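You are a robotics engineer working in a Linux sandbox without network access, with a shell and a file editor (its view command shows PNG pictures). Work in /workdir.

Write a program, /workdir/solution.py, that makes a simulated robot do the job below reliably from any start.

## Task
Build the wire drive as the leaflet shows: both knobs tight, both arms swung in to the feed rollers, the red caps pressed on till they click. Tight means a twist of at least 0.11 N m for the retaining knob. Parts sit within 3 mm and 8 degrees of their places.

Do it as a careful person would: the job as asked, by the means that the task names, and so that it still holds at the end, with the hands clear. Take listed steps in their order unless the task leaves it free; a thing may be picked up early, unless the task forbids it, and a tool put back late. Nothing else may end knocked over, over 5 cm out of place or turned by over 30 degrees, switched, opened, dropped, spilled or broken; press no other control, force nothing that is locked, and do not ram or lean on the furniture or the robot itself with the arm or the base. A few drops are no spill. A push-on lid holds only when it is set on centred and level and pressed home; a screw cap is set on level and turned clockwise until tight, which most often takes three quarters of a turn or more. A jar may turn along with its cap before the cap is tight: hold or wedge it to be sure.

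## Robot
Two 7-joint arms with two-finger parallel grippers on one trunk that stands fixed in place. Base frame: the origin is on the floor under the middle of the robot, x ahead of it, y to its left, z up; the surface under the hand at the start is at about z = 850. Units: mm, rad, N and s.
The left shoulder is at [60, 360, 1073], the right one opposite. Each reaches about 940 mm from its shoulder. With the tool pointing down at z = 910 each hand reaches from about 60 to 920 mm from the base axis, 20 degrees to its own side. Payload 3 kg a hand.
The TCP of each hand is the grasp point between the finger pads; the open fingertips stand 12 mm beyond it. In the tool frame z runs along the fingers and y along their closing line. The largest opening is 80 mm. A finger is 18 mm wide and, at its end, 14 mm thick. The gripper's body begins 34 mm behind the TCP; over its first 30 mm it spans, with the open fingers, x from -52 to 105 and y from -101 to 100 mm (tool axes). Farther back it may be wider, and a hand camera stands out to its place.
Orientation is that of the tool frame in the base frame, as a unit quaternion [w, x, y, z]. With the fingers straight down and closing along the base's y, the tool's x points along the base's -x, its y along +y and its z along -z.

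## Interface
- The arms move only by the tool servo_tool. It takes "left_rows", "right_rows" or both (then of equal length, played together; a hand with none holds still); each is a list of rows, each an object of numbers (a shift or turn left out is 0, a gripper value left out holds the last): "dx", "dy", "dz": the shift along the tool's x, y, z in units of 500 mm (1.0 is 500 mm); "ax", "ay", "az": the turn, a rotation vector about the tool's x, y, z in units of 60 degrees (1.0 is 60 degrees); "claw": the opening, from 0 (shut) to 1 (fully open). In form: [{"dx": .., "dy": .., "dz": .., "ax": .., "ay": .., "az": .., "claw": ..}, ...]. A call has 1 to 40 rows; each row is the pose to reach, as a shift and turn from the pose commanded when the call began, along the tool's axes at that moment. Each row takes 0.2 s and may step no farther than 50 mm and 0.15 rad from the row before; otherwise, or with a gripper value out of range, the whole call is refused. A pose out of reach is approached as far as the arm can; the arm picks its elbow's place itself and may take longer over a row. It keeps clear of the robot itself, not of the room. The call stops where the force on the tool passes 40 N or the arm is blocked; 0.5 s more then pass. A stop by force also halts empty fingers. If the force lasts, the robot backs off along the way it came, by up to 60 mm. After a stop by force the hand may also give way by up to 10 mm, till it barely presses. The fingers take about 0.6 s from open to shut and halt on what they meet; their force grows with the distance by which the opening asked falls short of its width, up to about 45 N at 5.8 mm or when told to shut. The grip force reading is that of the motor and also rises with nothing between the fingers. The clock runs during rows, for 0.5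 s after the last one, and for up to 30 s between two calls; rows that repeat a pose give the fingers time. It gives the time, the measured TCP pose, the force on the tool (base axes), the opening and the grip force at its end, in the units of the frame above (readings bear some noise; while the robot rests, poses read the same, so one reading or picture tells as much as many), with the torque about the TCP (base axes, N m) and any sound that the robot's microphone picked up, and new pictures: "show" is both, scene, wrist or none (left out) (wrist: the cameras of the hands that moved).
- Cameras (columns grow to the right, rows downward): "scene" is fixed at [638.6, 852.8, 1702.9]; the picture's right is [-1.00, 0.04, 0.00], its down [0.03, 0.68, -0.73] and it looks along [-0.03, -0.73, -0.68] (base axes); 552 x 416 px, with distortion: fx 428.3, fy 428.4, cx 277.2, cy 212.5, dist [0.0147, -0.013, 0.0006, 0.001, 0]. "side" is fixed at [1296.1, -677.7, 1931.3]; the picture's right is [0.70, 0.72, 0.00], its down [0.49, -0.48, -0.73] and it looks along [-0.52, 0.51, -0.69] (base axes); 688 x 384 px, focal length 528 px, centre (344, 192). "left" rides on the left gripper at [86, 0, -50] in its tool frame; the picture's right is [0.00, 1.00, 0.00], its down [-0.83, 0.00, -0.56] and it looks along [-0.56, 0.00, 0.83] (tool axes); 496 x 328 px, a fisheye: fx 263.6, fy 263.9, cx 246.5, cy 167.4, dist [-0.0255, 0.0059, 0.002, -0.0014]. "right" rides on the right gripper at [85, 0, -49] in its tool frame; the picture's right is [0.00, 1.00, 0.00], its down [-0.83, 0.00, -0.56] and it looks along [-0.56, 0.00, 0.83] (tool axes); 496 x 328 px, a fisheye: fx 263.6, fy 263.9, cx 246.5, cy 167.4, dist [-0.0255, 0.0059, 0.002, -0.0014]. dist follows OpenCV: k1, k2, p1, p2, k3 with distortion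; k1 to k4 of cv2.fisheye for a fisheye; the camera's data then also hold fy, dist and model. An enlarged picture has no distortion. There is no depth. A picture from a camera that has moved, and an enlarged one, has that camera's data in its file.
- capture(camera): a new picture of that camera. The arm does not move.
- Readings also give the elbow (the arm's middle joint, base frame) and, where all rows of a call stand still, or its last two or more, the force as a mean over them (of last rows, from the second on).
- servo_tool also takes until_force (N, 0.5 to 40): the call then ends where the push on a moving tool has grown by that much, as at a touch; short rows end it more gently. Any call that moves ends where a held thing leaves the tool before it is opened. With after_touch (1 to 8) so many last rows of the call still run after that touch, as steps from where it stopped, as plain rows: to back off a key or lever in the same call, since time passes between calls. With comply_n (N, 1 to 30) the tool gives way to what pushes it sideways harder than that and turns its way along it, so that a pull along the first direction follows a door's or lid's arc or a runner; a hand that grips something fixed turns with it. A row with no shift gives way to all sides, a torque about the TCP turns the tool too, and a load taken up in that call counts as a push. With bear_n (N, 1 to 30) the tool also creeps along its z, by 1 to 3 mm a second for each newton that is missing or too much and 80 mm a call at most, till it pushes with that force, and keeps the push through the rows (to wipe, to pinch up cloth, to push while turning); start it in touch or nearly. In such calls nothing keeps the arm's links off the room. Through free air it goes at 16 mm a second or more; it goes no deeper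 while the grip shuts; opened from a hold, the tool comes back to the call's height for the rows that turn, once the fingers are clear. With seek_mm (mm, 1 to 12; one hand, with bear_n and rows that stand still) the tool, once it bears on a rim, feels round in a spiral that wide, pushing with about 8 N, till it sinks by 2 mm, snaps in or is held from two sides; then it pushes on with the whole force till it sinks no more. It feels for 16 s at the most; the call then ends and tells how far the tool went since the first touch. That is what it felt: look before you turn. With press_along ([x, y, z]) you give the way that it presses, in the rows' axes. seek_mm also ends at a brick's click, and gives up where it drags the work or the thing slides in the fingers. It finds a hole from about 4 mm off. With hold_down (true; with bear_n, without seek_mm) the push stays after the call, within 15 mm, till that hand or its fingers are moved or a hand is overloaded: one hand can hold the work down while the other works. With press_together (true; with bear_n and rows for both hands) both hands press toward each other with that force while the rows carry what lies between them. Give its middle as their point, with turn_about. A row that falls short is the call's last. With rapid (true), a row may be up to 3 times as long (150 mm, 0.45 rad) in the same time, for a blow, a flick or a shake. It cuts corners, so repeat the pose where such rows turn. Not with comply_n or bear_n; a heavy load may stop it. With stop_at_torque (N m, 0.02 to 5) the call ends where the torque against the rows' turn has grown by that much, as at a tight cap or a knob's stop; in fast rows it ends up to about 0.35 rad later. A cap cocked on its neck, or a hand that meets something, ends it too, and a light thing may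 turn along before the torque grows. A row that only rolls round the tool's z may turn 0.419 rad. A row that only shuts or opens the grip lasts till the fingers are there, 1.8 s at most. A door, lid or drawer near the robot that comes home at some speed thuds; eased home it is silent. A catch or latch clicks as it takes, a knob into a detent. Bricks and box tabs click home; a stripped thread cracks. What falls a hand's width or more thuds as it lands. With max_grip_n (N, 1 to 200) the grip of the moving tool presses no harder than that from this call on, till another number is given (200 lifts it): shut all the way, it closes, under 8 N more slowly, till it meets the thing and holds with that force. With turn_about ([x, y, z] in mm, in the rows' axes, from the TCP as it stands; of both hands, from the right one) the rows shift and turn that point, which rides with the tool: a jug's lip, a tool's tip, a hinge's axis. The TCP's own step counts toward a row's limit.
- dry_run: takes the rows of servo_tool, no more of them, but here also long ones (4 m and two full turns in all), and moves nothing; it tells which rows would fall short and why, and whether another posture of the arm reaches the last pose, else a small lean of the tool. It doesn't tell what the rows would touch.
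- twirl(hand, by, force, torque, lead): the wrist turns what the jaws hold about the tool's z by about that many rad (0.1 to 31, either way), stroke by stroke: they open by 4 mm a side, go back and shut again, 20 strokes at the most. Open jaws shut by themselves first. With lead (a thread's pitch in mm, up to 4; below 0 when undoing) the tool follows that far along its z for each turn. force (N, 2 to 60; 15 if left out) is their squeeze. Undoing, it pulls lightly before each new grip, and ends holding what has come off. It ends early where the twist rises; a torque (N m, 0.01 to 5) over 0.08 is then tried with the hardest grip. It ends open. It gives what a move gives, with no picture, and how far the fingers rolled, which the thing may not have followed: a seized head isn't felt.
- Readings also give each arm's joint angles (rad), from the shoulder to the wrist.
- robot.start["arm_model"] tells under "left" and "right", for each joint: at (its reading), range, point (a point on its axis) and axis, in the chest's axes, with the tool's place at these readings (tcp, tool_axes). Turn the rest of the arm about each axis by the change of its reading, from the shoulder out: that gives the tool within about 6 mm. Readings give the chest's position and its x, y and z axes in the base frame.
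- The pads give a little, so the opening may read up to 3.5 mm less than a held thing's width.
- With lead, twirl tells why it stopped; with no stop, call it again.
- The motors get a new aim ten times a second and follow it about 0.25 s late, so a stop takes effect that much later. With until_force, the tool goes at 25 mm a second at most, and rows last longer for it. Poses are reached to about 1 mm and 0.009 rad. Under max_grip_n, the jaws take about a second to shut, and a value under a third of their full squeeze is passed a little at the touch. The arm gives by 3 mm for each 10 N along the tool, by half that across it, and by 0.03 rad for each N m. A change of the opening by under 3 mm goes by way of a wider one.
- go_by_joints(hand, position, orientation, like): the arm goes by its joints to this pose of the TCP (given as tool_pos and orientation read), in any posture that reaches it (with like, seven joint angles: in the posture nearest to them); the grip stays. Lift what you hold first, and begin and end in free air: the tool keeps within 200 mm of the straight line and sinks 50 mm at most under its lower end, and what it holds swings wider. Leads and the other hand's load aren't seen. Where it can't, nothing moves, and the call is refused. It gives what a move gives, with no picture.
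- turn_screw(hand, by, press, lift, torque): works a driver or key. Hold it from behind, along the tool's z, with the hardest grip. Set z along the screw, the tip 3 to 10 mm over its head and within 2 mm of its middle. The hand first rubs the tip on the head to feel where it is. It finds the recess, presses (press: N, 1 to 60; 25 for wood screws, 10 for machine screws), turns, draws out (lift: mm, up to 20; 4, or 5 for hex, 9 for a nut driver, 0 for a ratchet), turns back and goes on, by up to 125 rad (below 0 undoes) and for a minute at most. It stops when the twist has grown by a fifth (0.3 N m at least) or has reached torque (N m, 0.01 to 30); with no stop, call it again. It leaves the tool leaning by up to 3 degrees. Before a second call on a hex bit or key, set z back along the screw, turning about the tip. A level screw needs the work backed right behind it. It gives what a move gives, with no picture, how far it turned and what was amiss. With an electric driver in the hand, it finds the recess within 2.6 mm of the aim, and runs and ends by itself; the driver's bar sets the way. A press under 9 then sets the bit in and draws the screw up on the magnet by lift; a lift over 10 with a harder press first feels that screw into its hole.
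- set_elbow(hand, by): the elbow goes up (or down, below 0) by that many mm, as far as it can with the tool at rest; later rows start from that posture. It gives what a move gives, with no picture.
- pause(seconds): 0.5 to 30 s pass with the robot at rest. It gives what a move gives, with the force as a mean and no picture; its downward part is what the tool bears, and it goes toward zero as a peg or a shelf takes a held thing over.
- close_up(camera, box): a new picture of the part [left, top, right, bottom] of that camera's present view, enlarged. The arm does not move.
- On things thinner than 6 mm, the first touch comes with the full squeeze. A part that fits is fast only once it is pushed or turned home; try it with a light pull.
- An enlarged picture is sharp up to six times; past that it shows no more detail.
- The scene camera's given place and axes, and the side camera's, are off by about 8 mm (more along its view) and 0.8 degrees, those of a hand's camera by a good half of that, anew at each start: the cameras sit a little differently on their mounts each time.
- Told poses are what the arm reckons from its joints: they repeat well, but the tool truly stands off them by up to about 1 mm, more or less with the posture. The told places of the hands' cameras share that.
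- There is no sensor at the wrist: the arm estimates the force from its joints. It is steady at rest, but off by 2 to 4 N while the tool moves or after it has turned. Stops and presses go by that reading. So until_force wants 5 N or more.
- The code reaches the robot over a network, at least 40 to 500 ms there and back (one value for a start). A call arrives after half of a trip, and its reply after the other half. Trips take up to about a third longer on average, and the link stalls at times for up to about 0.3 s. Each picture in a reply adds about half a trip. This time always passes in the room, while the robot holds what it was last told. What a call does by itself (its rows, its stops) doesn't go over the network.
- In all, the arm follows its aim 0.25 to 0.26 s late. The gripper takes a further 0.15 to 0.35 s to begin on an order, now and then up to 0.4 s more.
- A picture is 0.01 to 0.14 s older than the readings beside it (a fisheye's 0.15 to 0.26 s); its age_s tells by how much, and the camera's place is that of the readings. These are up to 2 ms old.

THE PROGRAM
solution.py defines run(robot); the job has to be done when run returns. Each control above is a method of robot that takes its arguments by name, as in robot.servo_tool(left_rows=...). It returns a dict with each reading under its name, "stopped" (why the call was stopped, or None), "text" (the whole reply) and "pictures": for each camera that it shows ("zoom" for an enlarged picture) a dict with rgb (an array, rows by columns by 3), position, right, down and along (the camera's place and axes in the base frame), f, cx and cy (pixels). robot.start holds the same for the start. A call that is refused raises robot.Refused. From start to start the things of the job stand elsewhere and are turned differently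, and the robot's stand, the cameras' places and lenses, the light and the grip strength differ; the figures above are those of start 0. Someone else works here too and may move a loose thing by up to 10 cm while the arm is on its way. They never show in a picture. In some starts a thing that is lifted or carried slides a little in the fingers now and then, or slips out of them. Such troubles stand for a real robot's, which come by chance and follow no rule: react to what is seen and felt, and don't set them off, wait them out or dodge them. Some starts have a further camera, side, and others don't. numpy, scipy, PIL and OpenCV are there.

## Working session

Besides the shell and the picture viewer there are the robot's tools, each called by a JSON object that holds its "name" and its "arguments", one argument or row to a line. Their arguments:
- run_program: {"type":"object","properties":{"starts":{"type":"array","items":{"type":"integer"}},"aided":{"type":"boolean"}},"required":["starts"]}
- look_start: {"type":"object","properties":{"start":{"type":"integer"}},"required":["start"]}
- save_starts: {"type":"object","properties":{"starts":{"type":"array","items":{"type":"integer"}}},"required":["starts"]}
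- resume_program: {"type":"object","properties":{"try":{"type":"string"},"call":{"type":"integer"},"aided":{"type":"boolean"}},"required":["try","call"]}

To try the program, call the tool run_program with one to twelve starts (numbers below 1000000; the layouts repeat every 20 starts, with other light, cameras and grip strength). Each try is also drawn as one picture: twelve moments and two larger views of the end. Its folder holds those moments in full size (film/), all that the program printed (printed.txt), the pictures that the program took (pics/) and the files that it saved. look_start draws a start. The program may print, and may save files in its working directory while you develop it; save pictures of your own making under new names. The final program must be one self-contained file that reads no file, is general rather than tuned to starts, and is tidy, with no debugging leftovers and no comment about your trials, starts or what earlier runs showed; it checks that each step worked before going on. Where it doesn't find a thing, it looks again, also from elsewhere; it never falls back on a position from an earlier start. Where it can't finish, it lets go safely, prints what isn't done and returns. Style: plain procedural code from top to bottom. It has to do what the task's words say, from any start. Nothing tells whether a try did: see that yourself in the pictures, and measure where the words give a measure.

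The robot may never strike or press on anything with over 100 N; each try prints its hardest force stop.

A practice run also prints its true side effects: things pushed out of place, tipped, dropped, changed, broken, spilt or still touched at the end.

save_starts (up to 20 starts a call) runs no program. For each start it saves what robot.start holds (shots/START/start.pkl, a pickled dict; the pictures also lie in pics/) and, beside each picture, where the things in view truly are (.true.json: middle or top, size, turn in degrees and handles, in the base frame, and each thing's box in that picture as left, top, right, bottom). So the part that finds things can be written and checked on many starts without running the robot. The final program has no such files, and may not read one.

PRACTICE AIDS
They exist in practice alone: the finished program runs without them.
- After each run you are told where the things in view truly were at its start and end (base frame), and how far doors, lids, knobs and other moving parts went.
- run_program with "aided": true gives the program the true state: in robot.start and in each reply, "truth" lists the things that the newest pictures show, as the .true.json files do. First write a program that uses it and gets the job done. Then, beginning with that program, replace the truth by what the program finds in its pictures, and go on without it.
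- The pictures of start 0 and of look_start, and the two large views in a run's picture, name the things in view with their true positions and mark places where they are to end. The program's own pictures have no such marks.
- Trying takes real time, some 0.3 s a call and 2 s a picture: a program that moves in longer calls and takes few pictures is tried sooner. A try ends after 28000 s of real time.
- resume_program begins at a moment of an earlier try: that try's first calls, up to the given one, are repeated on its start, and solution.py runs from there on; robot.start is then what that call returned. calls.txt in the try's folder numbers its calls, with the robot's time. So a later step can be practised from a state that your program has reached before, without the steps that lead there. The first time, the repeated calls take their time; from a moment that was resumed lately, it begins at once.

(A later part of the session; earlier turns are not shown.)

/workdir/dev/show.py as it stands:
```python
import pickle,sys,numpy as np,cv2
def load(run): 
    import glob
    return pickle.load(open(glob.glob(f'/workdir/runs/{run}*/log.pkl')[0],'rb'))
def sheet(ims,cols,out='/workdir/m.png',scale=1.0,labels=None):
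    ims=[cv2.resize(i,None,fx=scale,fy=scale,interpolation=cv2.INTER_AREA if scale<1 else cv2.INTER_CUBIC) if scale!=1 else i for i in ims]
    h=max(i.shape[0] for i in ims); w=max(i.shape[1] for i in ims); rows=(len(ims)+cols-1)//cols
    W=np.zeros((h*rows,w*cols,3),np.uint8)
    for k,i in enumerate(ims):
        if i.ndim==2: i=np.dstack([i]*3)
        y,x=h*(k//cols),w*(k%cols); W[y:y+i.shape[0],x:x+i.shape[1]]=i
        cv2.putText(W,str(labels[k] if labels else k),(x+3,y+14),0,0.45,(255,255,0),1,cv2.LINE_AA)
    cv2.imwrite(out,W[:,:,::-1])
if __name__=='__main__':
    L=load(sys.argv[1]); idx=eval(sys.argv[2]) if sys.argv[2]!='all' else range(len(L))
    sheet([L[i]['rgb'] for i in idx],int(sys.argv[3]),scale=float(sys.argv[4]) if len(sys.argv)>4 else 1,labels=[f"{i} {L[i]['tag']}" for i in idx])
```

```bash
cd /workdir && cat src/40_fit* src/45_scan* src/50_robot*
```

```text
# ---------------------------------------------------------------- fitting shapes to pictures

def project(pic, points):
    """Pixels and depths of points in an enlarged picture."""
    v = (points - pic['cam'][:3, 3]) @ pic['cam'][:3, :3]
    depth = np.maximum(v[..., 2], 1.0)
    return v[..., :2] / depth[..., None] * pic['f'] + pic['mid'], depth


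def back_project(pic, pixel, z):
    """Where the ray through a pixel meets the level z."""
    ray = pic['cam'][:3, :3] @ np.r_[(np.asarray(pixel) - pic['mid']) / pic['f'], 1]
    return pic['cam'][:3, 3] + ray * (z - pic['cam'][2, 3]) / ray[2]


def gradients(pic, blur):
    """The colour gradient's tensor (xx, xy, yy) at a blur, in units of the picture's faintest clear edge."""
    blur = 2 ** (round(2 * np.log2(max(blur, 0.7))) / 2)
    if blur not in pic['cache']:
        soft = cv2.GaussianBlur(pic['rgb'].astype(np.float32), (0, 0), blur)
        gx, gy = (cv2.Sobel(soft, -1, a, 1 - a, scale=1 / 8) for a in (1, 0))
        tensor = np.dstack([(gx * gx).mean(2), (gx * gy).mean(2), (gy * gy).mean(2)])
        noise = np.sqrt(np.percentile((tensor[..., 0] + tensor[..., 2])[::3, ::3], 35))
        pic['cache'][blur] = tensor / np.float32(2.0 * noise + 1.0 / np.hypot(blur, 1.0)) ** 2
    return pic['cache'][blur]


def sample(image, pixels):
    pixels = pixels.astype(np.float32)
    return cv2.remap(image, pixels[..., 0], pixels[..., 1], cv2.INTER_LINEAR, borderMode=cv2.BORDER_REPLICATE)


def in_view(shape, T, pic, edges='edges'):
    """The edge samples that a picture should show: points, pixels, depths, normals in the picture, weights."""
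    rows, eye = shape[edges], apply(inv(T), pic['cam'][:3, 3])
    to_eye = unit(eye - rows[:, :3])
    a, b = (to_eye * rows[:, 6:9]).sum(1), (to_eye * rows[:, 9:12]).sum(1)
    outline = a * b <= 0
    keep = outline | ((rows[:, 13] == 0) & (np.maximum(a, b) > 0.1))
    keep[keep] = ~hidden_by(shape['solids'], rows[keep, :3], eye, shape.get('shrink', 0.6))
    rows, outline = rows[keep], outline[keep]
    points = apply(T, rows[:, :3])
    pixels, depth = project(pic, points)
    along = project(pic, points + 0.1 * rows[:, 3:6] @ T[:3, :3].T)[0] - pixels
    weight = rows[:, 12] * np.minimum(np.linalg.norm(along, axis=1) * depth / pic['f'] / 0.1, 1)
    weight *= np.where(outline, 1.0, 0.7)
    keep = (pixels > 3).all(1) & (pixels < np.array(pic['rgb'].shape[1::-1]) - 4).all(1)
    keep &= ~hidden_by(pic['screens'], points, pic['cam'][:3, 3], -0.5)
    normals = unit(along)[:, ::-1] * [1, -1]
    return points[keep], pixels[keep], depth[keep], normals[keep], weight[keep]


def find_edges(pic, pixels, normals, reach, blur):
    """For each sample the offset (px) of the likeliest edge along its normal, and how clear that edge is (0 to 1)."""
    step = max(0.5, reach / 12)
    offsets = np.arange(-np.ceil(reach / step) - 1, np.ceil(reach / step) + 2) * step
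    tensor = sample(gradients(pic, blur), pixels[:, None] + offsets[None, :, None] * normals[:, None])
    nx, ny = normals[:, :1], normals[:, 1:]
    across = tensor[..., 0] * nx * nx + 2 * tensor[..., 1] * nx * ny + tensor[..., 2] * ny * ny
    lengthwise = tensor[..., 0] + tensor[..., 2] - across
    clear = np.maximum(across - 3 * lengthwise, 0) / (across + 1.0)
    strength = np.sqrt(np.maximum(across, 1e-9))
    left, mid, right = strength[:, :-2], strength[:, 1:-1], strength[:, 2:]
    merit = ((mid > left) & (mid >= right)) * clear[:, 1:-1]
    best = np.argmax(merit * mid ** 0.25 * np.exp(-1.2 * (offsets[1:-1] / reach) ** 2), axis=1)
    i = np.arange(len(best))
    left, mid, right = left[i, best], mid[i, best], right[i, best]
    fine = np.clip(0.5 * (right - left) / np.maximum(2 * mid - left - right, 1e-6), -0.5, 0.5)
    return offsets[best + 1] + fine * step, merit[i, best]


def match(shape, T, pic, reach, edges='edges'):
    """Compares a posed shape with a picture within reach (mm).

    Gives the points, the way (in space) in which each moves across its edge, its miss (mm), how clear and how
    near its edge is, and the length that it stands for."""
    points, pixels, depth, normals, weight = in_view(shape, T, pic, edges)
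    if len(points) < 5:
        return np.zeros((0, 3)), np.zeros((0, 3)), np.zeros(0), np.zeros(0), np.zeros(0)
    per_mm = pic['f'] / np.median(depth)
    reach = max(reach * per_mm, 1.6)
    offset, clear = find_edges(pic, pixels, normals, reach, reach / 3.5)
    slope = -((pixels - pic['mid']) * normals).sum(1) / pic['f']
    across = np.c_[normals, slope] @ pic['cam'][:3, :3].T
    return points, across, offset * depth / pic['f'], clear / (1 + (offset / (0.5 * reach)) ** 4), weight


def fit(shape, T, pics, reaches, prior=None, edges='edges'):
    """Moves a pose until the shape's edges lie on those of the pictures.

    prior is a pose and a 6 x 6 weight on the shift and turn away from it, both in the base's axes."""
    for reach in reaches:
        stiff, pull = np.diag([0.02] * 3 + [6.0] * 3) / reach ** 2, np.zeros(6)
        for pic in pics:
            points, across, miss, good, weight = match(shape, T, pic, reach, edges)
            J = np.c_[across, np.cross(points - T[:3, 3], across)]
            w = 0.2 * weight * good / (0.25 * reach) ** 2
            stiff, pull = stiff + J.T @ (J * w[:, None]), pull + J.T @ (w * miss)
        if prior is not None:
            stiff = stiff + prior[1]
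            pull = pull + prior[1] @ np.r_[prior[0][:3, 3] - T[:3, 3], rotvec(prior[0][:3, :3] @ T[:3, :3].T)]
        change = np.linalg.solve(stiff, pull)
        T = frame(T[:3, 3] + change[:3], rot(change[3:]) @ T[:3, :3])
    return T


def rate(shape, T, pics, reach=0.5, edges='edges'):
    """The share of the expected edges that the pictures show, and their length (mm)."""
    found = total = 0.0
    for pic in pics:
        good, weight = match(shape, T, pic, reach, edges)[3:]
        found, total = found + float(good @ weight), total + float(weight.sum())
    return found / max(total, 1.0), total


def merit(shape, T, pics, reach=0.5, edges='edges'):
    """The length of the edges that are found, less a price for each that is expected."""
    share, length = rate(shape, T, pics, reach, edges)
    return (share - 0.25) * length


def refine(shape, starts, pics, weight=None, reach=2.0, tries=3, finest=0.4):
    """The best of the fits that begin at the likeliest of several poses; weight holds each near its start."""
    fits = []
    for start in sorted(starts, key=lambda T: -merit(shape, T, pics, reach, 'rough'))[:tries]:
        prior = None if weight is None else (start, weight)
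        T = fit(shape, start, pics, reach * np.array([1, 0.8, 0.6, 0.5]), prior, 'rough')
        if 0 < shape['period'] < 90:
            spins = [frame(axes=rz(shape['period'] * k / 8)) for k in range(8)]
            spin = max(spins, key=lambda S: merit(shape, T @ S, pics, 0.9))
            T, prior = T @ spin, prior and (start @ spin, weight)
        fits.append(fit(shape, T, pics, np.geomspace(1, finest, 5), prior))
    return max(fits, key=lambda T: merit(shape, T, pics, finest))


# ---------------------------------------------------------------- searching pictures for shapes

def from_above(pic, middle, half, step):
    """The picture as a camera in its place would take it looking straight down: step mm a pixel at middle's level."""
    view = dict(pic, cam=frame(pic['cam'][:3, 3], np.diag([1.0, -1.0, -1.0])), f=(pic['cam'][2, 3] - middle[2]) / step,
                mid=np.zeros(2), cache={})
    size = int(2 * half / step)
    view['mid'] = size / 2 - project(view, np.asarray(middle, float))[0]
    old, new = (np.array([[p['f'], 0, p['mid'][0]], [0, p['f'], p['mid'][1]], [0, 0, 1]]) @ p['cam'][:3, :3].T for p in (pic, view))
    view['rgb'] = cv2.warpPerspective(pic['rgb'], new @ np.linalg.inv(old), (size, size), borderMode=cv2.BORDER_REPLICATE)
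    inside = cv2.warpPerspective(np.ones(pic['rgb'].shape[:2], np.uint8), new @ np.linalg.inv(old), (size, size))
    tensor, maps = gradients(view, 1.0), []
    for k in range(12):
        nx, ny = np.cos(k * np.pi / 12), np.sin(k * np.pi / 12)
        across = tensor[..., 0] * nx * nx + 2 * tensor[..., 1] * nx * ny + tensor[..., 2] * ny * ny
        clear = np.maximum(4 * across - 3 * (tensor[..., 0] + tensor[..., 2]), 0) / (across + 1)
        by = np.array([round(ny), round(nx)])
        crest = (across >= np.roll(across, by, (0, 1))) & (across >= np.roll(across, -by, (0, 1)))
        clear = (clear * crest * inside).astype(np.float32)
        wide = [cv2.dilate(clear, cv2.getStructuringElement(cv2.MORPH_ELLIPSE, (n, n))) for n in (3, 5)]
        maps.append(np.where(inside, (wide[0] + wide[1]) / 2, np.float32(0.2))[::2, ::2])
    view['maps'] = np.pad(maps, ((0, 0), (MARGIN, MARGIN), (MARGIN, MARGIN)), constant_values=0.2)
    return view


def scan(view, shape, poses, spot, half, count):
    """Slides each pose within half (mm) of a spot; gives the count best places as (merit, pose)."""
    rows, eye = shape['rough'][::max(1, len(shape['rough']) // 130)], view['cam'][:3, 3]
    poses = frame(spot) @ poses
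    eyes = np.einsum('mji,mj->mi', poses[:, :3, :3], eye - poses[:, :3, 3])
    to_eye = unit(eyes[:, None] - rows[:, :3])
    a, b = (to_eye * rows[:, 6:9]).sum(2), (to_eye * rows[:, 9:12]).sum(2)
    which, row = np.nonzero((a * b <= 0) | ((rows[:, 13] == 0) & (np.maximum(a, b) > 0.1)))
    keep = ~hidden_by(shape['solids'], rows[row, :3], eyes[which], 0.6)
    which, row = which[keep], row[keep]
    points, ways = (np.einsum('nij,nj->ni', poses[which, :3, :3], rows[row, i:i + 3]) for i in (0, 3))
    pixels, depth = project(view, points + poses[which, :3, 3])
    along = project(view, points + poses[which, :3, 3] + ways)[0] - pixels
    weight = rows[row, 12] * np.minimum(np.linalg.norm(along, axis=1) * depth / view['f'], 1) * np.where((a * b <= 0)[which, row], 1, 0.6)
    weight = (weight * len(shape['rough']) / len(rows)).astype(np.float32)
    direction = np.round(np.arctan2(along[:, 0], -along[:, 1]) * 12 / np.pi).astype(int) % 12
    pitch = 2 * np.median(depth) / view['f']
    n = int(half / pitch) + 1
    windows = np.lib.stride_tricks.sliding_window_view(view['maps'], (2 * n + 1, 2 * n + 1), (1, 2))
    u, v = np.clip(np.round(pixels / 2).astype(int) + MARGIN - n, 0, windows.shape[1] - 1).T
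    starts = np.searchsorted(which, np.arange(len(poses) + 1))
    scores = np.array([np.tensordot(weight[i:j], windows[direction[i:j], v[i:j], u[i:j]], 1) - 0.3 * weight[i:j].sum()
                       for i, j in zip(starts, starts[1:])])
    best, found = scores.max(0), []
    peaks = np.argwhere(best == ndimage.maximum_filter(best, 9))
    for v, u in sorted(map(tuple, peaks), key=lambda p: -best[p])[:count]:
        found.append((float(best[v, u]), shifted(poses[scores[:, v, u].argmax()], [(u - n) * pitch, (n - v) * pitch, 0])))
    return found


MARGIN = 90


# ---------------------------------------------------------------- the robot

DOWN = np.diag([-1.0, 1.0, -1.0])
SIDE = {'left': 1, 'right': -1}
OTHER = {'left': 'right', 'right': 'left'}
bot = {}


class Trouble(Exception):
    """A step did not work out; the caller may look again and retry."""


def connect(robot):
    bot.update(robot=robot, reading=robot.start, lens={}, mount={})
    for hand in SIDE:
        lens = bot['lens'][hand] = robot.start['pictures'][hand]
        axes = Rotation.from_matrix(np.array([lens['right'], lens['down'], lens['along']], float).T).as_matrix()
        bot['mount'][hand] = inv(tool(hand)) @ frame(lens['position'], axes)


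def call(name, **arguments):
    try:
        reply = getattr(bot['robot'], name)(**arguments)
    except bot['robot'].Refused as refusal:
        raise Trouble(f'{name} was refused: {refusal}')
    if 'left_tool_pos' in reply:
        bot['reading'] = reply
    return reply


def tool(hand):
    w, x, y, z = bot['reading'][hand + '_orientation']
    return frame(bot['reading'][hand + '_tool_pos'], Rotation.from_quat([x, y, z, w]).as_matrix())


def gap(hand):
    return bot['reading'][hand + '_finger_gap']


def force(hand):
    return np.array(bot['reading'][hand + '_contact_force'])


def joints(hand):
    return np.array(bot['reading'][hand + '_joint angles'])


def shoulder(hand):
    return np.add(bot['reading']['chest position'], bot['robot'].start['arm_model'][hand]['point'][0])


def forward(hand, angles):
    """The tool's pose at these joint angles, and each joint's axis and place."""
    model = bot['robot'].start['arm_model'][hand]
    R, t = np.eye(3), np.array(bot['reading']['chest position'], float)
    axes, places = [], []
    for axis, point, turn in zip(np.array(model['axis']), np.array(model['point']), angles - model['at']):
        axes.append(R @ axis)
        places.append(R @ point + t)
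        R = R @ rot(axis * turn)
        t = places[-1] - R @ point
    return frame(R @ model['tcp'] + t, R @ np.array(model['tool_axes']).T), np.array(axes), np.array(places)


def solve(hand, goal):
    """Joint angles with the elbow up that put the tool at goal with room to spare, or None."""
    low, high = np.array(bot['robot'].start['arm_model'][hand]['range']).T
    low, high = low + [0.1, 0.1, 0.1, 0.5, 0.1, 0.15, 0.12], high - 0.12
    if norm(goal[:3, 3] - 207 * goal[:3, 2] - shoulder(hand)) > 810:
        return None
    angles = np.array([0, 0, 0, 1.8, 0, 1.3, 0.0])
    for step in range(30):
        T, axes, places = forward(hand, angles)
        if step < 3:
            level = goal[:3, 0] @ swing(T[:3, 2], goal[:3, 2]) @ T[:3, :2]
            angles[6] += np.arctan2(level[1], level[0]) * np.sign(axes[6] @ T[:3, 2])
            T, axes, places = forward(hand, angles)
        miss = np.r_[goal[:3, 3] - T[:3, 3], 300 * cv2.Rodrigues(goal[:3, :3] @ T[:3, :3].T)[0].ravel()]
        if norm(miss) < 1.5:
            middle = (low[6] + high[6]) / 2
            angles[6] = middle + wrap(angles[6] - middle, 2 * np.pi)
            return angles if low[6] < angles[6] < high[6] else None
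        J = np.vstack([np.cross(axes, T[:3, 3] - places).T, 300 * axes.T]) * [1, 1, 0.5, 1, 1, 1, 1]
        change = J.T @ np.linalg.solve(J @ J.T + 400 * np.eye(6), miss * min(1, 250 / norm(miss)))
        angles += change * [1, 1, 0.5, 1, 1, 1, 1]
        angles[:6] = np.clip(angles[:6], low[:6], high[:6])
    return None


def split_turn(hand, goal):
    """The lean (a rotation vector) and the roll about the tool (rad) that lead to goal within the wrist's range."""
    now = tool(hand)[:3, :3]
    lean = swing(now[:, 2], goal[:3, 2])
    level = goal[:3, 0] @ lean @ now[:, :2]
    roll = np.arctan2(level[1], level[0])
    angles = solve(hand, goal) if abs(roll) > 0.8 else None
    if angles is not None:
        wanted = (angles[6] - joints(hand)[6]) * np.sign(forward(hand, angles)[1][6] @ goal[:3, 2])
        roll = wanted + wrap(roll - wanted, 2 * np.pi)
    return rotvec(lean), roll


def path(hand, goal, speed):
    """Poses, one for each row, on a straight line to goal; speed is in mm a second."""
    start = tool(hand)
    lean, roll = split_turn(hand, goal)
    shift = goal[:3, 3] - start[:3, 3]
    count = int(np.ceil(max(norm(shift) / (0.2 * speed), np.hypot(norm(lean), roll) / min(0.135, speed / 500), 1)))
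    steps = np.ones(count) if count < 2 else np.r_[0.5, np.ones(count - 1), 0.45, 0.15]
    return [frame(start[:3, 3] + s * shift, rot(s * lean) @ start[:3, :3] @ rot([0, 0, s * roll]))
            for s in np.cumsum(steps) / steps.sum()]


def play(hand, poses, opening=None, **options):
    """Takes the tool through poses, in as many calls as that needs; ends at a stop."""
    for first in range(0, len(poses), 22 if len(poses) > 26 else 26):
        back, rows = inv(tool(hand)), []
        for pose in poses[first:first + (22 if len(poses) > 26 else 26)]:
            step = back @ pose
            numbers = np.r_[step[:3, 3] / 500, rotvec(step[:3, :3]) / np.radians(60)]
            rows.append(dict(zip(('dx', 'dy', 'dz', 'ax', 'ay', 'az'), map(float, numbers))))
            if opening is not None:
                rows[-1]['claw'] = float(np.clip(opening / 80, 0, 1))
        reply = call('servo_tool', **{hand + '_rows': rows}, **options)
        if reply['stopped']:
            break
    return reply


def go(hand, goal, speed=220, opening=None, **options):
    """A straight move through free air, with time at its end to come to rest."""
    for _ in range(2):
        reply = play(hand, path(hand, goal, speed) + [goal], opening, **options)
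        miss = inv(goal) @ tool(hand)
        if reply['stopped']:
            break
        if norm(miss[:3, 3]) < 4 and norm(rotvec(miss[:3, :3])) < 0.04:
            return
    raise Trouble(f'the {hand} hand did not get there: {reply["stopped"] or "it fell short"}')


def settle(hand, goal, speed=60):
    """A short move that is corrected until the tool reads as wanted."""
    for _ in range(3):
        go(hand, goal, speed)
        if norm(tool(hand)[:3, 3] - goal[:3, 3]) < 0.25:
            break


def feel(hand, goal, push, **options):
    """A slow straight move that ends at a touch; tells whether it did."""
    return bool(play(hand, path(hand, goal, options.pop('speed', 18)), until_force=push, **options)['stopped'])


def grip(hand, opening, rows=2, **options):
    return play(hand, [tool(hand)] * rows, opening, **options)


def camera(hand):
    return tool(hand) @ bot['mount'][hand]


def aimed(hand, point, away, yaw, tilt, above=5.0):
    """The tool's pose, turned by yaw and tilted by tilt, whose camera has point that far away and so many degrees
    above the middle of its picture. With a tilt of 34 the camera looks straight down."""
    axes = rz(yaw) @ ry(tilt) @ DOWN
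    mount = bot['mount'][hand]
    ray = axes @ mount[:3, :3] @ rx(above)[:, 2]
    return frame(np.asarray(point, float) - away * ray - axes @ mount[:3, 3], axes)


def zoom(hand, point, radius):
    """An enlarged picture of a ball of that radius (mm) about a point."""
    lens = bot['lens'][hand]
    v = apply(inv(camera(hand)), point)
    off = np.arctan2(np.hypot(v[0], v[1]), v[2])
    bent = off * (1 + np.polyval(list(lens['dist'])[::-1] + [0], off ** 2))
    middle = lens['f'] * bent * unit(v[:2]) + [lens['cx'], lens['cy']]
    half = max(lens['f'] * np.arctan(radius / norm(v)), 20)
    size = np.array(lens['rgb'].shape[1::-1])
    corners = np.r_[np.clip(middle - half, 0, size - 30), np.clip(middle + half, 30, size)]
    picture = call('close_up', camera=hand, box=[int(round(c)) for c in corners])['pictures']['zoom']
    return dict(rgb=np.asarray(picture['rgb']), tool=tool(hand), cam=camera(hand), f=picture['f'], cache={},
                mid=np.array([picture['cx'], picture['cy']]) - 0.5, screens=moved(finger_solids(gap(hand)), tool(hand)))
```

```bash
cd /workdir && cat src/55_room* src/60_cal* src/70_grasp* dev/build.py dev/hooks.py dev/lib.py dev/t_survey.py
```

```text
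# ---------------------------------------------------------------- the hand's shape and the room around it

TIP = 12.0
NOMINAL_TABLE = 850.0
world = dict(housing=None, boards=[], loose=[], fitted=[])


def finger_solids(opening):
    solids = []
    for T in (frame([0, opening / 2, 0]), frame([0, -opening / 2, 0], rz(180))):
        solids += [box([-9, 0, -6], [9, 14.5, TIP], T), box([-10, 9, -16], [10, 21, -6], T), box([-10.5, 11, -34], [10.5, 26.5, -16], T)]
    return solids


def skin(lo, hi, step):
    """Points all over the faces of a box."""
    grid = np.stack(np.meshgrid(*(np.linspace(a, b, int(np.ceil((b - a) / step)) + 1) for a, b in zip(lo, hi))), -1).reshape(-1, 3)
    return grid[((grid == lo) | (grid == hi)).any(1)]


FINGER = np.vstack([skin([-9, 0, -6], [9, 14.5, TIP], 3.7), skin([-10, 9, -15], [10, 20.5, -11], 5),
                    skin([-10.5, 12, -32], [10.5, 26.5, -22], 5.3)])
BODY = np.vstack([skin([-22, -101, -50], [22, 101, -34], 12), skin([-31, -102, -100], [31, 102, -75], 35),
                  skin([-52, -18, -77], [-29, 18, -41], 12), skin([-45, -45, -200], [45, 45, -107], 45),
                  apply(frame([89, 0, -64], ry(-34)), skin([-13, -13, -13], [13, 13, 13], 13)), [[65, 0, -70], [45, 0, -80]]])


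def finger_points(opening):
    one = FINGER + [0, opening / 2, 0]
    return np.vstack([one, one * [1, -1, 1]])


def table_level():
    return NOMINAL_TABLE if world['housing'] is None else world['housing'][2, 3] - PLATE_HEIGHT


def solids_of(part):
    return moved(SHAPES[part['kind']]['solids'], part['T'])


def obstacles(without=None):
    """All that the hand must keep off: table, housing, boards, parts, and the tackle round the working area."""
    on_table = shifted(world['housing'], [0, 0, -PLATE_HEIGHT])
    solids = [box([-900, -1500, -99], [900, 1500, 0], on_table), box([222, -1500, 0], [900, 1500, 45], on_table),
              box([245, -220, 0], [900, -40, 100], on_table), box([-900, 472, 0], [900, 1500, 22], on_table),
              box([-900, 555, 0], [900, 1500, 130], on_table)] + moved(HOUSING['solids'], world['housing'])
    for T in world['boards']:
        solids += moved(BOARD['solids'], T)
    for part in world['loose'] + world['fitted']:
        if part is not without:
            solids += solids_of(part)
    return solids


def near(solids, point, reach):
    return [solid for solid in solids if distance([solid], np.array([point]))[0] < reach]


def room_for(T, opening, solids):
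    """How much room (mm) the hand has at a pose; its body asks for 4 mm more than its fingers do."""
    return min(distance(solids, apply(T, finger_points(opening))).min(), distance(solids, apply(T, BODY)).min() - 4)


def backed(T, by):
    """The pose T drawn back along the tool."""
    return T @ frame([0, 0, -by])


def travel(hand, goal, opening=None):
    """Goes up, across above everything on the table, and down to goal."""
    start = tool(hand)
    droop = max(-(BODY @ T[2, :3]).min() for T in (start, goal))
    level = table_level() + 135 + max(droop + 10, 0)
    ends = [frame([*T[:2, 3], max(T[2, 3], level)], T[:3, :3]) for T in (start, goal)]
    if norm(goal[:2, 3] - start[:2, 3]) > 8 or norm(rotvec(goal[:3, :3] @ start[:3, :3].T)) > 0.15:
        if ends[0][2, 3] > start[2, 3] + 3:
            go(hand, ends[0], 120)
        if ends[1][2, 3] > goal[2, 3] + 3:
            go(hand, ends[1], opening=opening)
    go(hand, goal, opening=opening)


def park(hand):
    """Takes a hand out of the other's way, back into its easy posture."""
    home = frame([400, 390 * SIDE[hand], 1200], DOWN)
    if norm(tool(hand)[:3, 3] - home[:3, 3]) > 20:
        if tool(hand)[2, 3] < 1080:
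            go(hand, shifted(tool(hand), [0, 0, 60]), 120)
        go(hand, home)
# ---------------------------------------------------------------- the housing, and the hand cameras' true mounts

def bearing(hand, point):
    return heading(np.asarray(point)[:2] - shoulder(hand)[:2])


def look(hand, point, radius, away, turn=0, tilt=15):
    """Takes the camera to a point, turned so far from the arm's bearing or as near to that as it can, and pictures it."""
    park(OTHER[hand])
    solids = obstacles() if world['housing'] is not None else []
    for more_turn, more_tilt in (0, 0), (0, -15), (-45, 0), (45, 0), (-90, 0), (-90, -15), (-180, 0), (-180, -20), (0, -30):
        view = aimed(hand, point, away, bearing(hand, point) + turn + more_turn, tilt + more_tilt)
        if solve(hand, view) is not None and room_for(view, 80, solids) > 20:
            travel(hand, view, 80)
            return zoom(hand, point, radius)
    raise Trouble(f'the {hand} camera cannot get to {np.round(point[:2])}')


def find_housing():
    poses = np.array([frame(axes=rz(yaw)) for yaw in range(0, 360, 3)])
    for hand, x, y in ('left', 610, 20), ('right', 610, -20), ('left', 610, 260), ('right', 610, -260), ('left', 440, 20), ('right', 780, -20):
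        spot = np.array([x, y, NOMINAL_TABLE + PLATE_HEIGHT])
        pic = look(hand, spot, 250, 380, tilt=12)
        fits = []
        for _, T in scan(from_above(pic, spot, 330, 1.5), HOUSING, poses, spot, 220, 4):
            for start in T, turned(T, rz(180)):
                fits.append(fit(HOUSING, start, [pic], [8, 6, 5, 4, 3, 2, 2], (start, np.diag([0, 0, 0, 1e5, 1e5, 0])), 'rough'))
        T = max(fits, key=lambda T: merit(HOUSING, T, [pic], 1.5, 'rough'))
        if merit(HOUSING, T, [pic], 1.5, 'rough') > 330:
            world['housing'] = frame(T[:3, 3], rz(heading(T[:3, 0])))
            return
    raise Trouble('the housing is not in sight')


def solve_mount(hand, pics, plate_level=None):
    """Finds the mount and the housing's place with which all pictures of the housing agree."""
    told, start = bot['mount'][hand], world['housing']

    def unpack(x):
        return told @ frame(x[:3], rot(x[3:6])), turned(shifted(start, x[6:9]), rot([0, 0, x[9]]))

    def misses(x, seen):
        mount, housing = unpack(x)
        rows = [w * (((apply(inv(T @ mount) @ housing, on_housing) - in_camera) * across).sum(1) - miss)
                for T, on_housing, in_camera, across, miss, w in seen]
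        return np.concatenate(rows + [0.01 * x[:3], x[3:6], [0 if plate_level is None else 2 * (housing[2, 3] - plate_level)]])

    x = np.zeros(10)
    for reaches, edges in ([14, 12, 10, 8, 6, 4, 3, 2], 'rough'), ([4, 3, 2, 1.5], 'rough'), ([1.5, 1, 0.7], 'edges'), ([1, 0.7], 'edges'):
        mount, housing = unpack(x)
        seen = []
        for pic in pics:
            pic['cam'] = pic['tool'] @ mount
            T = fit(HOUSING, housing, [pic], reaches, edges=edges)
            points, across, miss, good, weight = match(HOUSING, T, pic, reaches[-1], edges)
            seen.append((pic['tool'], apply(inv(T), points), apply(inv(pic['cam']), points), across @ pic['cam'][:3, :3], miss,
                         np.sqrt(good * weight / max(good @ weight, 1))))
        best = least_squares(misses, x, x_scale=[1, 1, 1, 0.005, 0.005, 0.005, 1, 1, 1, 0.005], args=(seen,))
        x = best.x
    if np.sqrt(2 * best.cost / len(pics)) > 0.6:
        raise Trouble(f'the pictures of the {hand} hand do not agree')
    bot['mount'][hand], world['housing'] = unpack(x)


def calibrate(hand):
    """Looks at the housing from all round and touches its plate."""
    park(OTHER[hand])
    middle, pics = world['housing'][:3, 3], []
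    ahead = bearing(hand, middle)
    for yaw, tilt, lean in (90, 5, 0), (90, 5, 25), (0, 8, 0), (-90, 5, 25), (-180, 5, 0), (-180, 34, 0):
        view = turned(aimed(hand, middle, 235, ahead + yaw, tilt), rz(ahead) @ ry(-lean) @ rz(-ahead), middle)
        if solve(hand, view) is not None:
            go(hand, view, opening=80)
            pics.append(zoom(hand, middle, 140))
    solve_mount(hand, pics)
    spot = frame(apply(world['housing'], [-48, 75 * SIDE[hand], TIP]), rz(ahead - 90) @ DOWN)
    travel(hand, shifted(spot, [0, 0, 45]), 0)
    go(hand, shifted(spot, [0, 0, 8]), 60)
    if not feel(hand, shifted(spot, [0, 0, -7]), 5, speed=8):
        raise Trouble('the plate was not felt')
    level = tool(hand)[2, 3] - TIP
    go(hand, shifted(spot, [0, 0, 90]), 120, 80)
    solve_mount(hand, pics, level)
# ---------------------------------------------------------------- picking up

def is_round(kind):
    return SHAPES[kind]['period'] < 90


def lowest(solids, T):
    """The height of the lowest point of solids at pose T."""
    levels = []
    for is_round, into, half in solids:
        row = (T @ inv(into))[2]
        levels.append(row[3] - abs(row[2]) * half[2] - (norm(row[:2]) * half[0] if is_round else np.abs(row[:2]) @ half[:2]))
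    return min(levels)


def measure_held(hand, part, expected):
    """The pose of the held part in the tool's frame, from the hand's own camera."""
    shape, here = SHAPES[part['kind']], tool(hand)
    T = here @ expected
    span = apply(T, shape['edges'][:, :3])
    middle = (span.min(0) + span.max(0)) / 2
    pic = zoom(hand, middle, np.linalg.norm(span - middle, axis=1).max() + 4)
    return held_pose(shape, pic, expected)


def held_pose(shape, pic, expected):
    here = pic['tool']
    axes = np.kron(np.eye(2), here[:3, :3])
    weight = axes @ np.diag([0.1, 1, 0.1, 3000, 100, 20]) @ axes.T
    starts = [here @ frame([x, 0, z], ry(pitch)) @ expected for x in (-3, -1.5, 0, 1.5, 3) for z in (-3, -1.5, 0, 1.5, 3) for pitch in (-6, 0, 6)]
    T = refine(shape, starts, [pic], weight, 1.2, 4, 0.3)
    return inv(here) @ T, rate(shape, T, [pic], 0.35)[0]


def pick(hand, part, G, width):
    goal = part['T'] @ G
    travel(hand, backed(goal, 35), min(width + 14, 80))
    go(hand, backed(goal, 12), 80)
    feel(hand, goal, 8, speed=25)
    grip(hand, 0)
    if abs(gap(hand) - width + 1.5) > 3.5:
        raise Trouble(f'the {part["kind"]} is not in the fingers')
    go(hand, shifted(tool(hand), [0, 0, 45]), 90)
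import sys,glob,pickle,base64,numpy as np
args=[a for a in sys.argv[1:] if not a.startswith('@')]
parts=sorted(glob.glob('/workdir/src/[0-9]*.py'))+['/workdir/dev/'+a for a in args]
s=''.join(open(p).read() for p in parts).rstrip()+'\n'
for a in sys.argv[1:]:
    if a.startswith('@'):
        S=pickle.load(open(f'/workdir/runs/{a[1:]}/log.pkl','rb'))[-1]; S.setdefault('calls',43); S.pop('things')
        S['start']={'arm_model':S['start']['arm_model'],'pictures':{h:dict(S['start']['pictures'][h],rgb=np.zeros((328,496,0))) for h in('left','right')}}
        s+=f"STATE={base64.b64encode(pickle.dumps(S))!r}\n"; print('calls',S['calls'])
compile(s,'solution.py','exec'); open('/workdir/solution.py','w').write(s); print(len(s.splitlines()),'lines')
# ---- development hooks (not part of the final program)
import pickle, time, traceback
LOG=[]; TRUTH=[]; T0=time.time()
np.set_printoptions(precision=2,suppress=True,linewidth=200)
_call=call
def call(name,**k):
    r=_call(name,**k)
    for t in r.get('truth') or []:
        if 'size' in t and 'centre' in t and not any(u['name']==t['name'] and norm(np.subtract(u['centre'],t['centre']))<3 for u in TRUTH): TRUTH.append(t)
    bot['truth']=r.get('truth'); bot['calls']=bot.get('calls',0)+1
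    return r
_zoom=zoom
def zoom(hand,point,radius,*a,**k):
    p=_zoom(hand,point,radius,*a,**k); p.update(tag=bot.get('tag',''),truth=bot['truth'],hand=hand,gap=gap(hand),point=np.array(point),radius=radius,call=bot['calls'])
    LOG.append(p); return p
def save(**more):
    pickle.dump([{k:({} if k=='cache' else v) for k,v in p.items()} for p in LOG]+[dict(things=TRUTH,start=bot['robot'].start,mount=bot['mount'],world=world,calls=bot['calls'],reading={k:v for k,v in bot['reading'].items() if k!='pictures'},tag='end',**more)],open('log.pkl','wb'))
def restore(robot):
    import base64
    S=pickle.loads(base64.b64decode(STATE)); first=robot.start
    robot.start=dict(S['start'],**{k:v for k,v in first.items() if k not in('pictures',)})
    bot.update(robot=robot,reading=first if 'left_tool_pos' in first else S['reading'],lens=S['start']['pictures'],mount=S['mount'],calls=S['calls'],truth=None); world.update(S['world'])
import sys,glob,pickle,time
import numpy as np, cv2
from scipy.spatial.transform import Rotation
from scipy.optimize import least_squares
from scipy import ndimage
for _f in sorted(glob.glob('/workdir/src/[0-9]*.py')): exec(compile(open(_f).read(),_f,'exec'))
sys.path.insert(0,'/workdir/dev')
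from show import load,sheet
def mkpic(p,delta=np.eye(4)):
    M=Rotation.from_matrix(np.array([p['right'],p['down'],p['along']]).T).as_matrix()
    told=frame(p['position'],M)
    return dict(rgb=p['rgb'],told=told,cam=told@delta,f=p['f'],mid=np.array([p['cx'],p['cy']])-0.5,cache={},screens=[],hand=p.get('hand'))
def draw(pic,items,reach=0.5,scale=1,edges='edges'):
    im=cv2.resize(pic['rgb'],None,fx=scale,fy=scale,interpolation=cv2.INTER_CUBIC) if scale!=1 else pic['rgb'].copy()
    for shape,T in items:
        pts,across,miss,good,w=match(shape,T,pic,reach,edges)
        for u,g in zip(project(pic,pts)[0],good):
            u=(u+.5)*scale-.5
            cv2.circle(im,(int(round(u[0]*8)),int(round(u[1]*8))),8,(0,255,0) if g>.5 else (255,0,255),-1,cv2.LINE_AA,3)
    return im
def run(robot):
    connect(robot)
    try:
        bot['tag']='first'; find_housing(); H0=world['housing'][:3,3]
        bot['tag']='H'
        for h in SIDE: calibrate(h)
        H=world['housing']; print(H0,H[:3,3],round(heading(H[:3,0]),2))
        for h in ('right','left'):
            s=SIDE[h]
            bot['tag']='wide'; look(h,apply(H,[0,305*s,-34]),230,380)
            for tag,turn,tiles in (('A',0,[(-125,410),(55,410),(55,250),(-125,250),(-125,85),(55,85)]),('B',-90,[(55,170),(-125,0),(-125,170),(-125,335),(55,335)])):
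                bot['tag']=tag
                for x,y in tiles:
                    try: look(h,apply(H,[x,y*s,-36]),130,300,turn,18)
                    except Trouble as e: print(tag,x,y,e)
    except Exception: traceback.print_exc()
    save()
```

```bash
cd /workdir && cat dev/t_phys5.py dev/t_phys3.py; cat dev/truth_all.py
```

```text
NAMES={'inlet wire guide':'inlet guide','middle wire guide':'middle guide','drive pinion':'pinion','gear wheel':'gear','feed roller':'roller','retaining knob':'knob','pressure arm':'arm','pivot cap':'cap'}
def truth_part(t):
    k=NAMES[t['name']]; R=rz(t['yaw']); c=np.array([{'inlet guide':9,'arm':29.5}.get(k,0),0,t['size'][2]/2])
    return dict(kind=k,T=frame(np.array(t['centre'])-R@c,R))
def seen(kind,p):
    c=[truth_part(t) for t in bot['truth'] if NAMES.get(t['name'])==kind]
    return min(c,key=lambda q:norm(q['T'][:3,3]-p))
def show(T): return f"{T[:3,3]} rv {np.degrees(rotvec(T[:3,:3]))}"
def say(r,h): print('   ',str(r['stopped'])[:30],'|',tool(h)[:3,3],force(h),r[h+'_moment'],gap(h),r[h+'_gripper_force'],[l for l in r['text'].split('\n') if not l.startswith(('left','right','chest','time','stopped in'))])
def fetch(h,kind,p,yaws):
    park(OTHER[h]); p=np.array(p,float); bot['tag']=kind
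    az=bearing(h,p)
    travel(h,aimed(h,p,190,az,15),80); zoom(h,p,120); part=seen(kind,p); p=part['T'][:3,3]
    pics=[]
    for y in (0,-90):
        go(h,aimed(h,p,190,az+y,15)); pics.append(zoom(h,p,75 if kind=='arm' else 40))
    part=seen(kind,p); sh=SHAPES[kind]
    T=refine(sh,[part['T']],pics,np.diag([.01,.01,30,1e6,1e6,1]),3)
    print(kind,'truth',part['T'][:3,3],'fit',T[:3,3],angle(T[:3,2],[0,0,1]),rate(sh,T,pics))
    part['T']=frame(T[:3,3],swing(T[:3,2],[0,0,1])@T[:3,:3])
    sol=obstacles()+[s for t in bot['truth'] if t['name'] in NAMES for q in [truth_part(t)] if norm(q['T'][:3,3]-p)>8 for s in solids_of(q)]
    w=sh['holds'][0]['width']; best=[]
    for y in yaws:
        G=frame([0,0,sh['tips']+TIP],rz(y)@DOWN); g=part['T']@G
        if solve(h,g) is not None: best.append((min(room_for(g,w+14,sol),1.5)+.001*room_for(backed(g,8),w+14,sol),y,G))
    _,y,G=max(best,key=lambda b:b[0])
    pick(h,part,G,w); P,r=measure_held(h,part,inv(G)); print('  gap',gap(h),'held',show(G@P),r)
    return part,P
def put(h,part,P,site,top,yaws):
    kind=part['kind']; sh=SHAPES[kind]; sol=obstacles(); best=[]
    for y in yaws:
        g=world['housing']@site@frame(axes=rz(y))@inv(P)
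        if solve(h,g) is not None: best.append((min(room_for(g,gap(h)+7,sol),1.2)-.001*abs(wrap(heading(-g[:3,0])-bearing(h,g[:3,3])+45)),y))
    site=site@frame(axes=rz(max(best)[1])); up=top-site[2,3]
    travel(h,shifted(world['housing']@site@inv(P),[0,0,up+30]))
    P2,r=measure_held(h,part,P); print('  again',show(inv(P)@P2),r); P=P2
    pic=zoom(h,apply(world['housing'],site[:3,3]+[0,0,up]),75); pic['screens']+=solids_of(dict(kind=kind,T=tool(h)@P))+[s for q in world['fitted'] for s in solids_of(q)]
    H=fit(HOUSING,world['housing'],[pic],[2,1.5,1,.7,.5,.5],(world['housing'],np.diag([1,1,1e4,1e8,1e8,1e4])))
    print('  site moved',(H@site)[:3,3]-(world['housing']@site)[:3,3],rate(HOUSING,H,[pic]))
    world['housing']=shifted(world['housing'],(H@site)[:3,3]-(world['housing']@site)[:3,3]); H=world['housing']
    goal=frame((H@site)[:3,3],(world['housing']@site)[:3,:3])@inv(P)
    settle(h,shifted(goal,[0,0,up+3]))
    r=play(h,path(h,shifted(goal,[0,0,-3]),18),until_force=7); say(r,h); print('  short',tool(h)[:3,3]-goal[:3,3])
    world['fitted'].append(dict(kind=kind,T=world['housing']@site)); return goal
def off(h):
    say(grip(h,gap(h)+9),h); go(h,shifted(tool(h),[0,0,50]),100); zoom(h,world['fitted'][-1]['T'][:3,3],50)
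ALL=range(0,360,15)


def tr(h,name):
    zoom(h,tool(h)[:3,3],40); print('      ',[{k:v for k,v in t.items() if k!='box'} for t in bot['truth'] if name in t['name'] and norm(np.subtract(t['centre'],tool(h)[:3,3]))<50])

def run(robot):
    restore(robot)
    try:
        h='right'; world['housing']=frame([561.4,17,900.2])
        for by,tq in ((8,.15),(3,.15),(3,.2),(3,.3)):
            r=call('twirl',hand=h,by=by,force=15,torque=tq,lead=1.25); say(r,h); tr(h,'knob'); print({k:v for k,v in r.items() if not k.startswith(('left','right','chest','text','truth','pict'))})
        off(h); world['fitted']=world['fitted'][:8]
        for h,p,s in (('left',[667,326,878],1),('right',[470,-141,862],-1)):
            part,P=fetch(h,'arm',p,(0,180)); home=heading([-23,-46*s]); goal=put(h,part,P,frame([42,82*s,0],rz(home+20*s)),31,[0]); print('calls',bot['calls'])
            for k in range(2):
                if tool(h)[2,3]-goal[2,3]>1:
                    t=bot['reading']['time_s']; r=play(h,[tool(h)]*2,bear_n=10,seek_mm=3); say(r,h); print('  short',tool(h)[:3,3]-goal[:3,3],r['time_s']-t)
            post=apply(world['housing'],[42,82*s,0]); T=shifted(tool(h),[0,0,.7])
            for k in (10,18,22,26):
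                r=play(h,path(h,turned(T,rz(-k*s),post),40)); say(r,h); tr(h,'arm')
            off(h)
        for h,p,s in (('left',[509,222,874],1),('right',[615,-140,858],-1)):
            part,P=fetch(h,'cap',p,ALL); goal=put(h,part,P,frame([42,82*s,22]),31,ALL); print('calls',bot['calls'])
            t=bot['reading']['time_s']; r=play(h,[tool(h)]*2,bear_n=10,seek_mm=3); say(r,h); print('  short',tool(h)[:3,3]-goal[:3,3],r['time_s']-t)
            for f in (8,15,25):
                if 'click' in r['text']: break
                r=play(h,path(h,shifted(tool(h),[0,0,-12]),10),until_force=f); say(r,h); print('  short',tool(h)[:3,3]-goal[:3,3])
            off(h)
    except Exception: traceback.print_exc()
    save()
NAMES={'inlet wire guide':'inlet guide','middle wire guide':'middle guide','drive pinion':'pinion','gear wheel':'gear','feed roller':'roller','retaining knob':'knob','pressure arm':'arm','pivot cap':'cap'}
def truth_part(t):
    k=NAMES[t['name']]; R=rz(t['yaw']); c=np.array([{'inlet guide':9,'arm':29.5}.get(k,0),0,t['size'][2]/2])
    return dict(kind=k,T=frame(np.array(t['centre'])-R@c,R))
def seen(kind,p):
    c=[truth_part(t) for t in bot['truth'] if NAMES.get(t['name'])==kind]
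    return min(c,key=lambda q:norm(q['T'][:3,3]-p))
def show(T): return f"{T[:3,3]} rv {np.degrees(rotvec(T[:3,:3]))}"
def say(r,h): print('   ',r['stopped'],'|',tool(h)[:3,3],force(h),r[h+'_moment'],gap(h),r[h+'_gripper_force'],[l for l in r['text'].split('\n') if not l.startswith(('left','right','chest','time'))])
def fetch(h,kind,p,yaws):
    park(OTHER[h]); p=np.array(p,float); bot['tag']=kind
    az=bearing(h,p)
    travel(h,aimed(h,p,190,az,15),80); zoom(h,p,120); part=seen(kind,p); p=part['T'][:3,3]
    pics=[]
    for y in (0,-90):
        go(h,aimed(h,p,190,az+y,15)); pics.append(zoom(h,p,75 if kind=='arm' else 40))
    part=seen(kind,p); sh=SHAPES[kind]
    T=refine(sh,[part['T']],pics,np.diag([.01,.01,30,1e6,1e6,1]),3)
    print(kind,'truth',part['T'][:3,3],'fit',T[:3,3],angle(T[:3,2],[0,0,1]),rate(sh,T,pics))
    part['T']=frame(T[:3,3],swing(T[:3,2],[0,0,1])@T[:3,:3])
    sol=obstacles()+[s for t in bot['truth'] if t['name'] in NAMES for q in [truth_part(t)] if norm(q['T'][:3,3]-p)>8 for s in solids_of(q)]
    w=sh['holds'][0]['width']; best=[]
    for y in yaws:
        G=frame([0,0,sh['tips']+TIP],rz(y)@DOWN); g=part['T']@G
        if solve(h,g) is not None: best.append((min(room_for(g,w+14,sol),1.5)+.001*room_for(backed(g,8),w+14,sol),y,G))
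    _,y,G=max(best,key=lambda b:b[0])
    pick(h,part,G,w); P,r=measure_held(h,part,inv(G)); print('  gap',gap(h),'held',show(G@P),r)
    return part,P
def put(h,part,P,site,top,yaws):
    kind=part['kind']; sh=SHAPES[kind]; sol=obstacles(); best=[]
    for y in yaws:
        g=world['housing']@site@frame(axes=rz(y))@inv(P)
        if solve(h,g) is not None: best.append((min(room_for(g,gap(h)+7,sol),1.2)-.001*abs(wrap(heading(-g[:3,0])-bearing(h,g[:3,3])+45)),y))
    site=site@frame(axes=rz(max(best)[1])); up=top-site[2,3]
    travel(h,shifted(world['housing']@site@inv(P),[0,0,up+30]))
    P2,r=measure_held(h,part,P); print('  again',show(inv(P)@P2),r); P=P2
    pic=zoom(h,apply(world['housing'],site[:3,3]+[0,0,up]),75); pic['screens']+=solids_of(dict(kind=kind,T=tool(h)@P))+[s for q in world['fitted'] for s in solids_of(q)]
    H=fit(HOUSING,world['housing'],[pic],[2,1.5,1,.7,.5,.5],(world['housing'],np.diag([1,1,4,1e5,1e5,1e4])))
    print('  site moved',(H@site)[:3,3]-(world['housing']@site)[:3,3],rate(HOUSING,H,[pic]))
    world['housing']=shifted(world['housing'],(H@site)[:3,3]-(world['housing']@site)[:3,3]); H=world['housing']
    goal=frame((H@site)[:3,3],(world['housing']@site)[:3,:3])@inv(P)
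    settle(h,shifted(goal,[0,0,up+3]))
    r=play(h,path(h,shifted(goal,[0,0,-3]),18),until_force=7); say(r,h); print('  short',tool(h)[:3,3]-goal[:3,3])
    world['fitted'].append(dict(kind=kind,T=world['housing']@site)); return goal
def off(h):
    say(grip(h,gap(h)+9),h); go(h,shifted(tool(h),[0,0,50]),100); zoom(h,world['fitted'][-1]['T'][:3,3],50)
ALL=range(0,360,15)

def run(robot):
    restore(robot)
    try:
        h='right'
        part,P=fetch(h,'knob',[625,-259,875],ALL); goal=put(h,part,P,frame([-19,-36,22]),30.5,ALL); print('calls',bot['calls'])
        r=call('twirl',hand=h,by=25,force=15,torque=0.15,lead=1.25); say(r,h); print(r['text']); print([k for k in r])
        off(h)
        for h,p,s in (('left',[667,326,878],1),('right',[470,-141,862],-1)):
            part,P=fetch(h,'arm',p,(0,180)); home=heading([-23,-46*s]); goal=put(h,part,P,frame([42,82*s,0],rz(home+20*s)),31,[0]); print('calls',bot['calls'])
            post=apply(world['housing'],[42,82*s,0]); T=tool(h)
            for k in range(1,5):
                r=play(h,path(h,turned(T,rz(-6*k*s),post),40)); say(r,h)
            off(h)
        for h,p,s in (('left',[509,222,874],1),('right',[615,-140,858],-1)):
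            part,P=fetch(h,'cap',p,ALL); goal=put(h,part,P,frame([42,82*s,22]),31,ALL); print('calls',bot['calls'])
            for f in (8,15,25):
                r=play(h,path(h,shifted(tool(h),[0,0,-12]),10),until_force=f); say(r,h); print('  short',tool(h)[:3,3]-goal[:3,3])
                if 'click' in r['text']: break
            off(h)
        print(bot['calls'])
    except Exception: traceback.print_exc()
    save()
import json,glob
def things(s):
    th={}
    for f in glob.glob(f'/workdir/shots/{s}/pics/*.true.json'):
        for t in json.load(open(f))['things']:
            if 'centre' in t and 'size' in t: th[(t['name'],tuple(t['centre']))]=t
            elif __name__=='__main__' and s<12: print('odd',s,t)
    return [th[k] for k in sorted(th)]
if __name__=='__main__':
  for s in range(20):
    T=things(s)
    print(s,len(T),' | '.join(f"{t['name'][:13]} {t['centre']} y{t['yaw']:.0f} t{t['tilt']}".replace('.0','') for t in T if t.get('tilt') or 'housing' in t['name']))
  import numpy as np
  P=np.array([t['centre'] for s in range(20) for t in things(s) if max(t['size'])<90 and 'fixture' not in t['name']])
  print(P.min(0),P.max(0))
```

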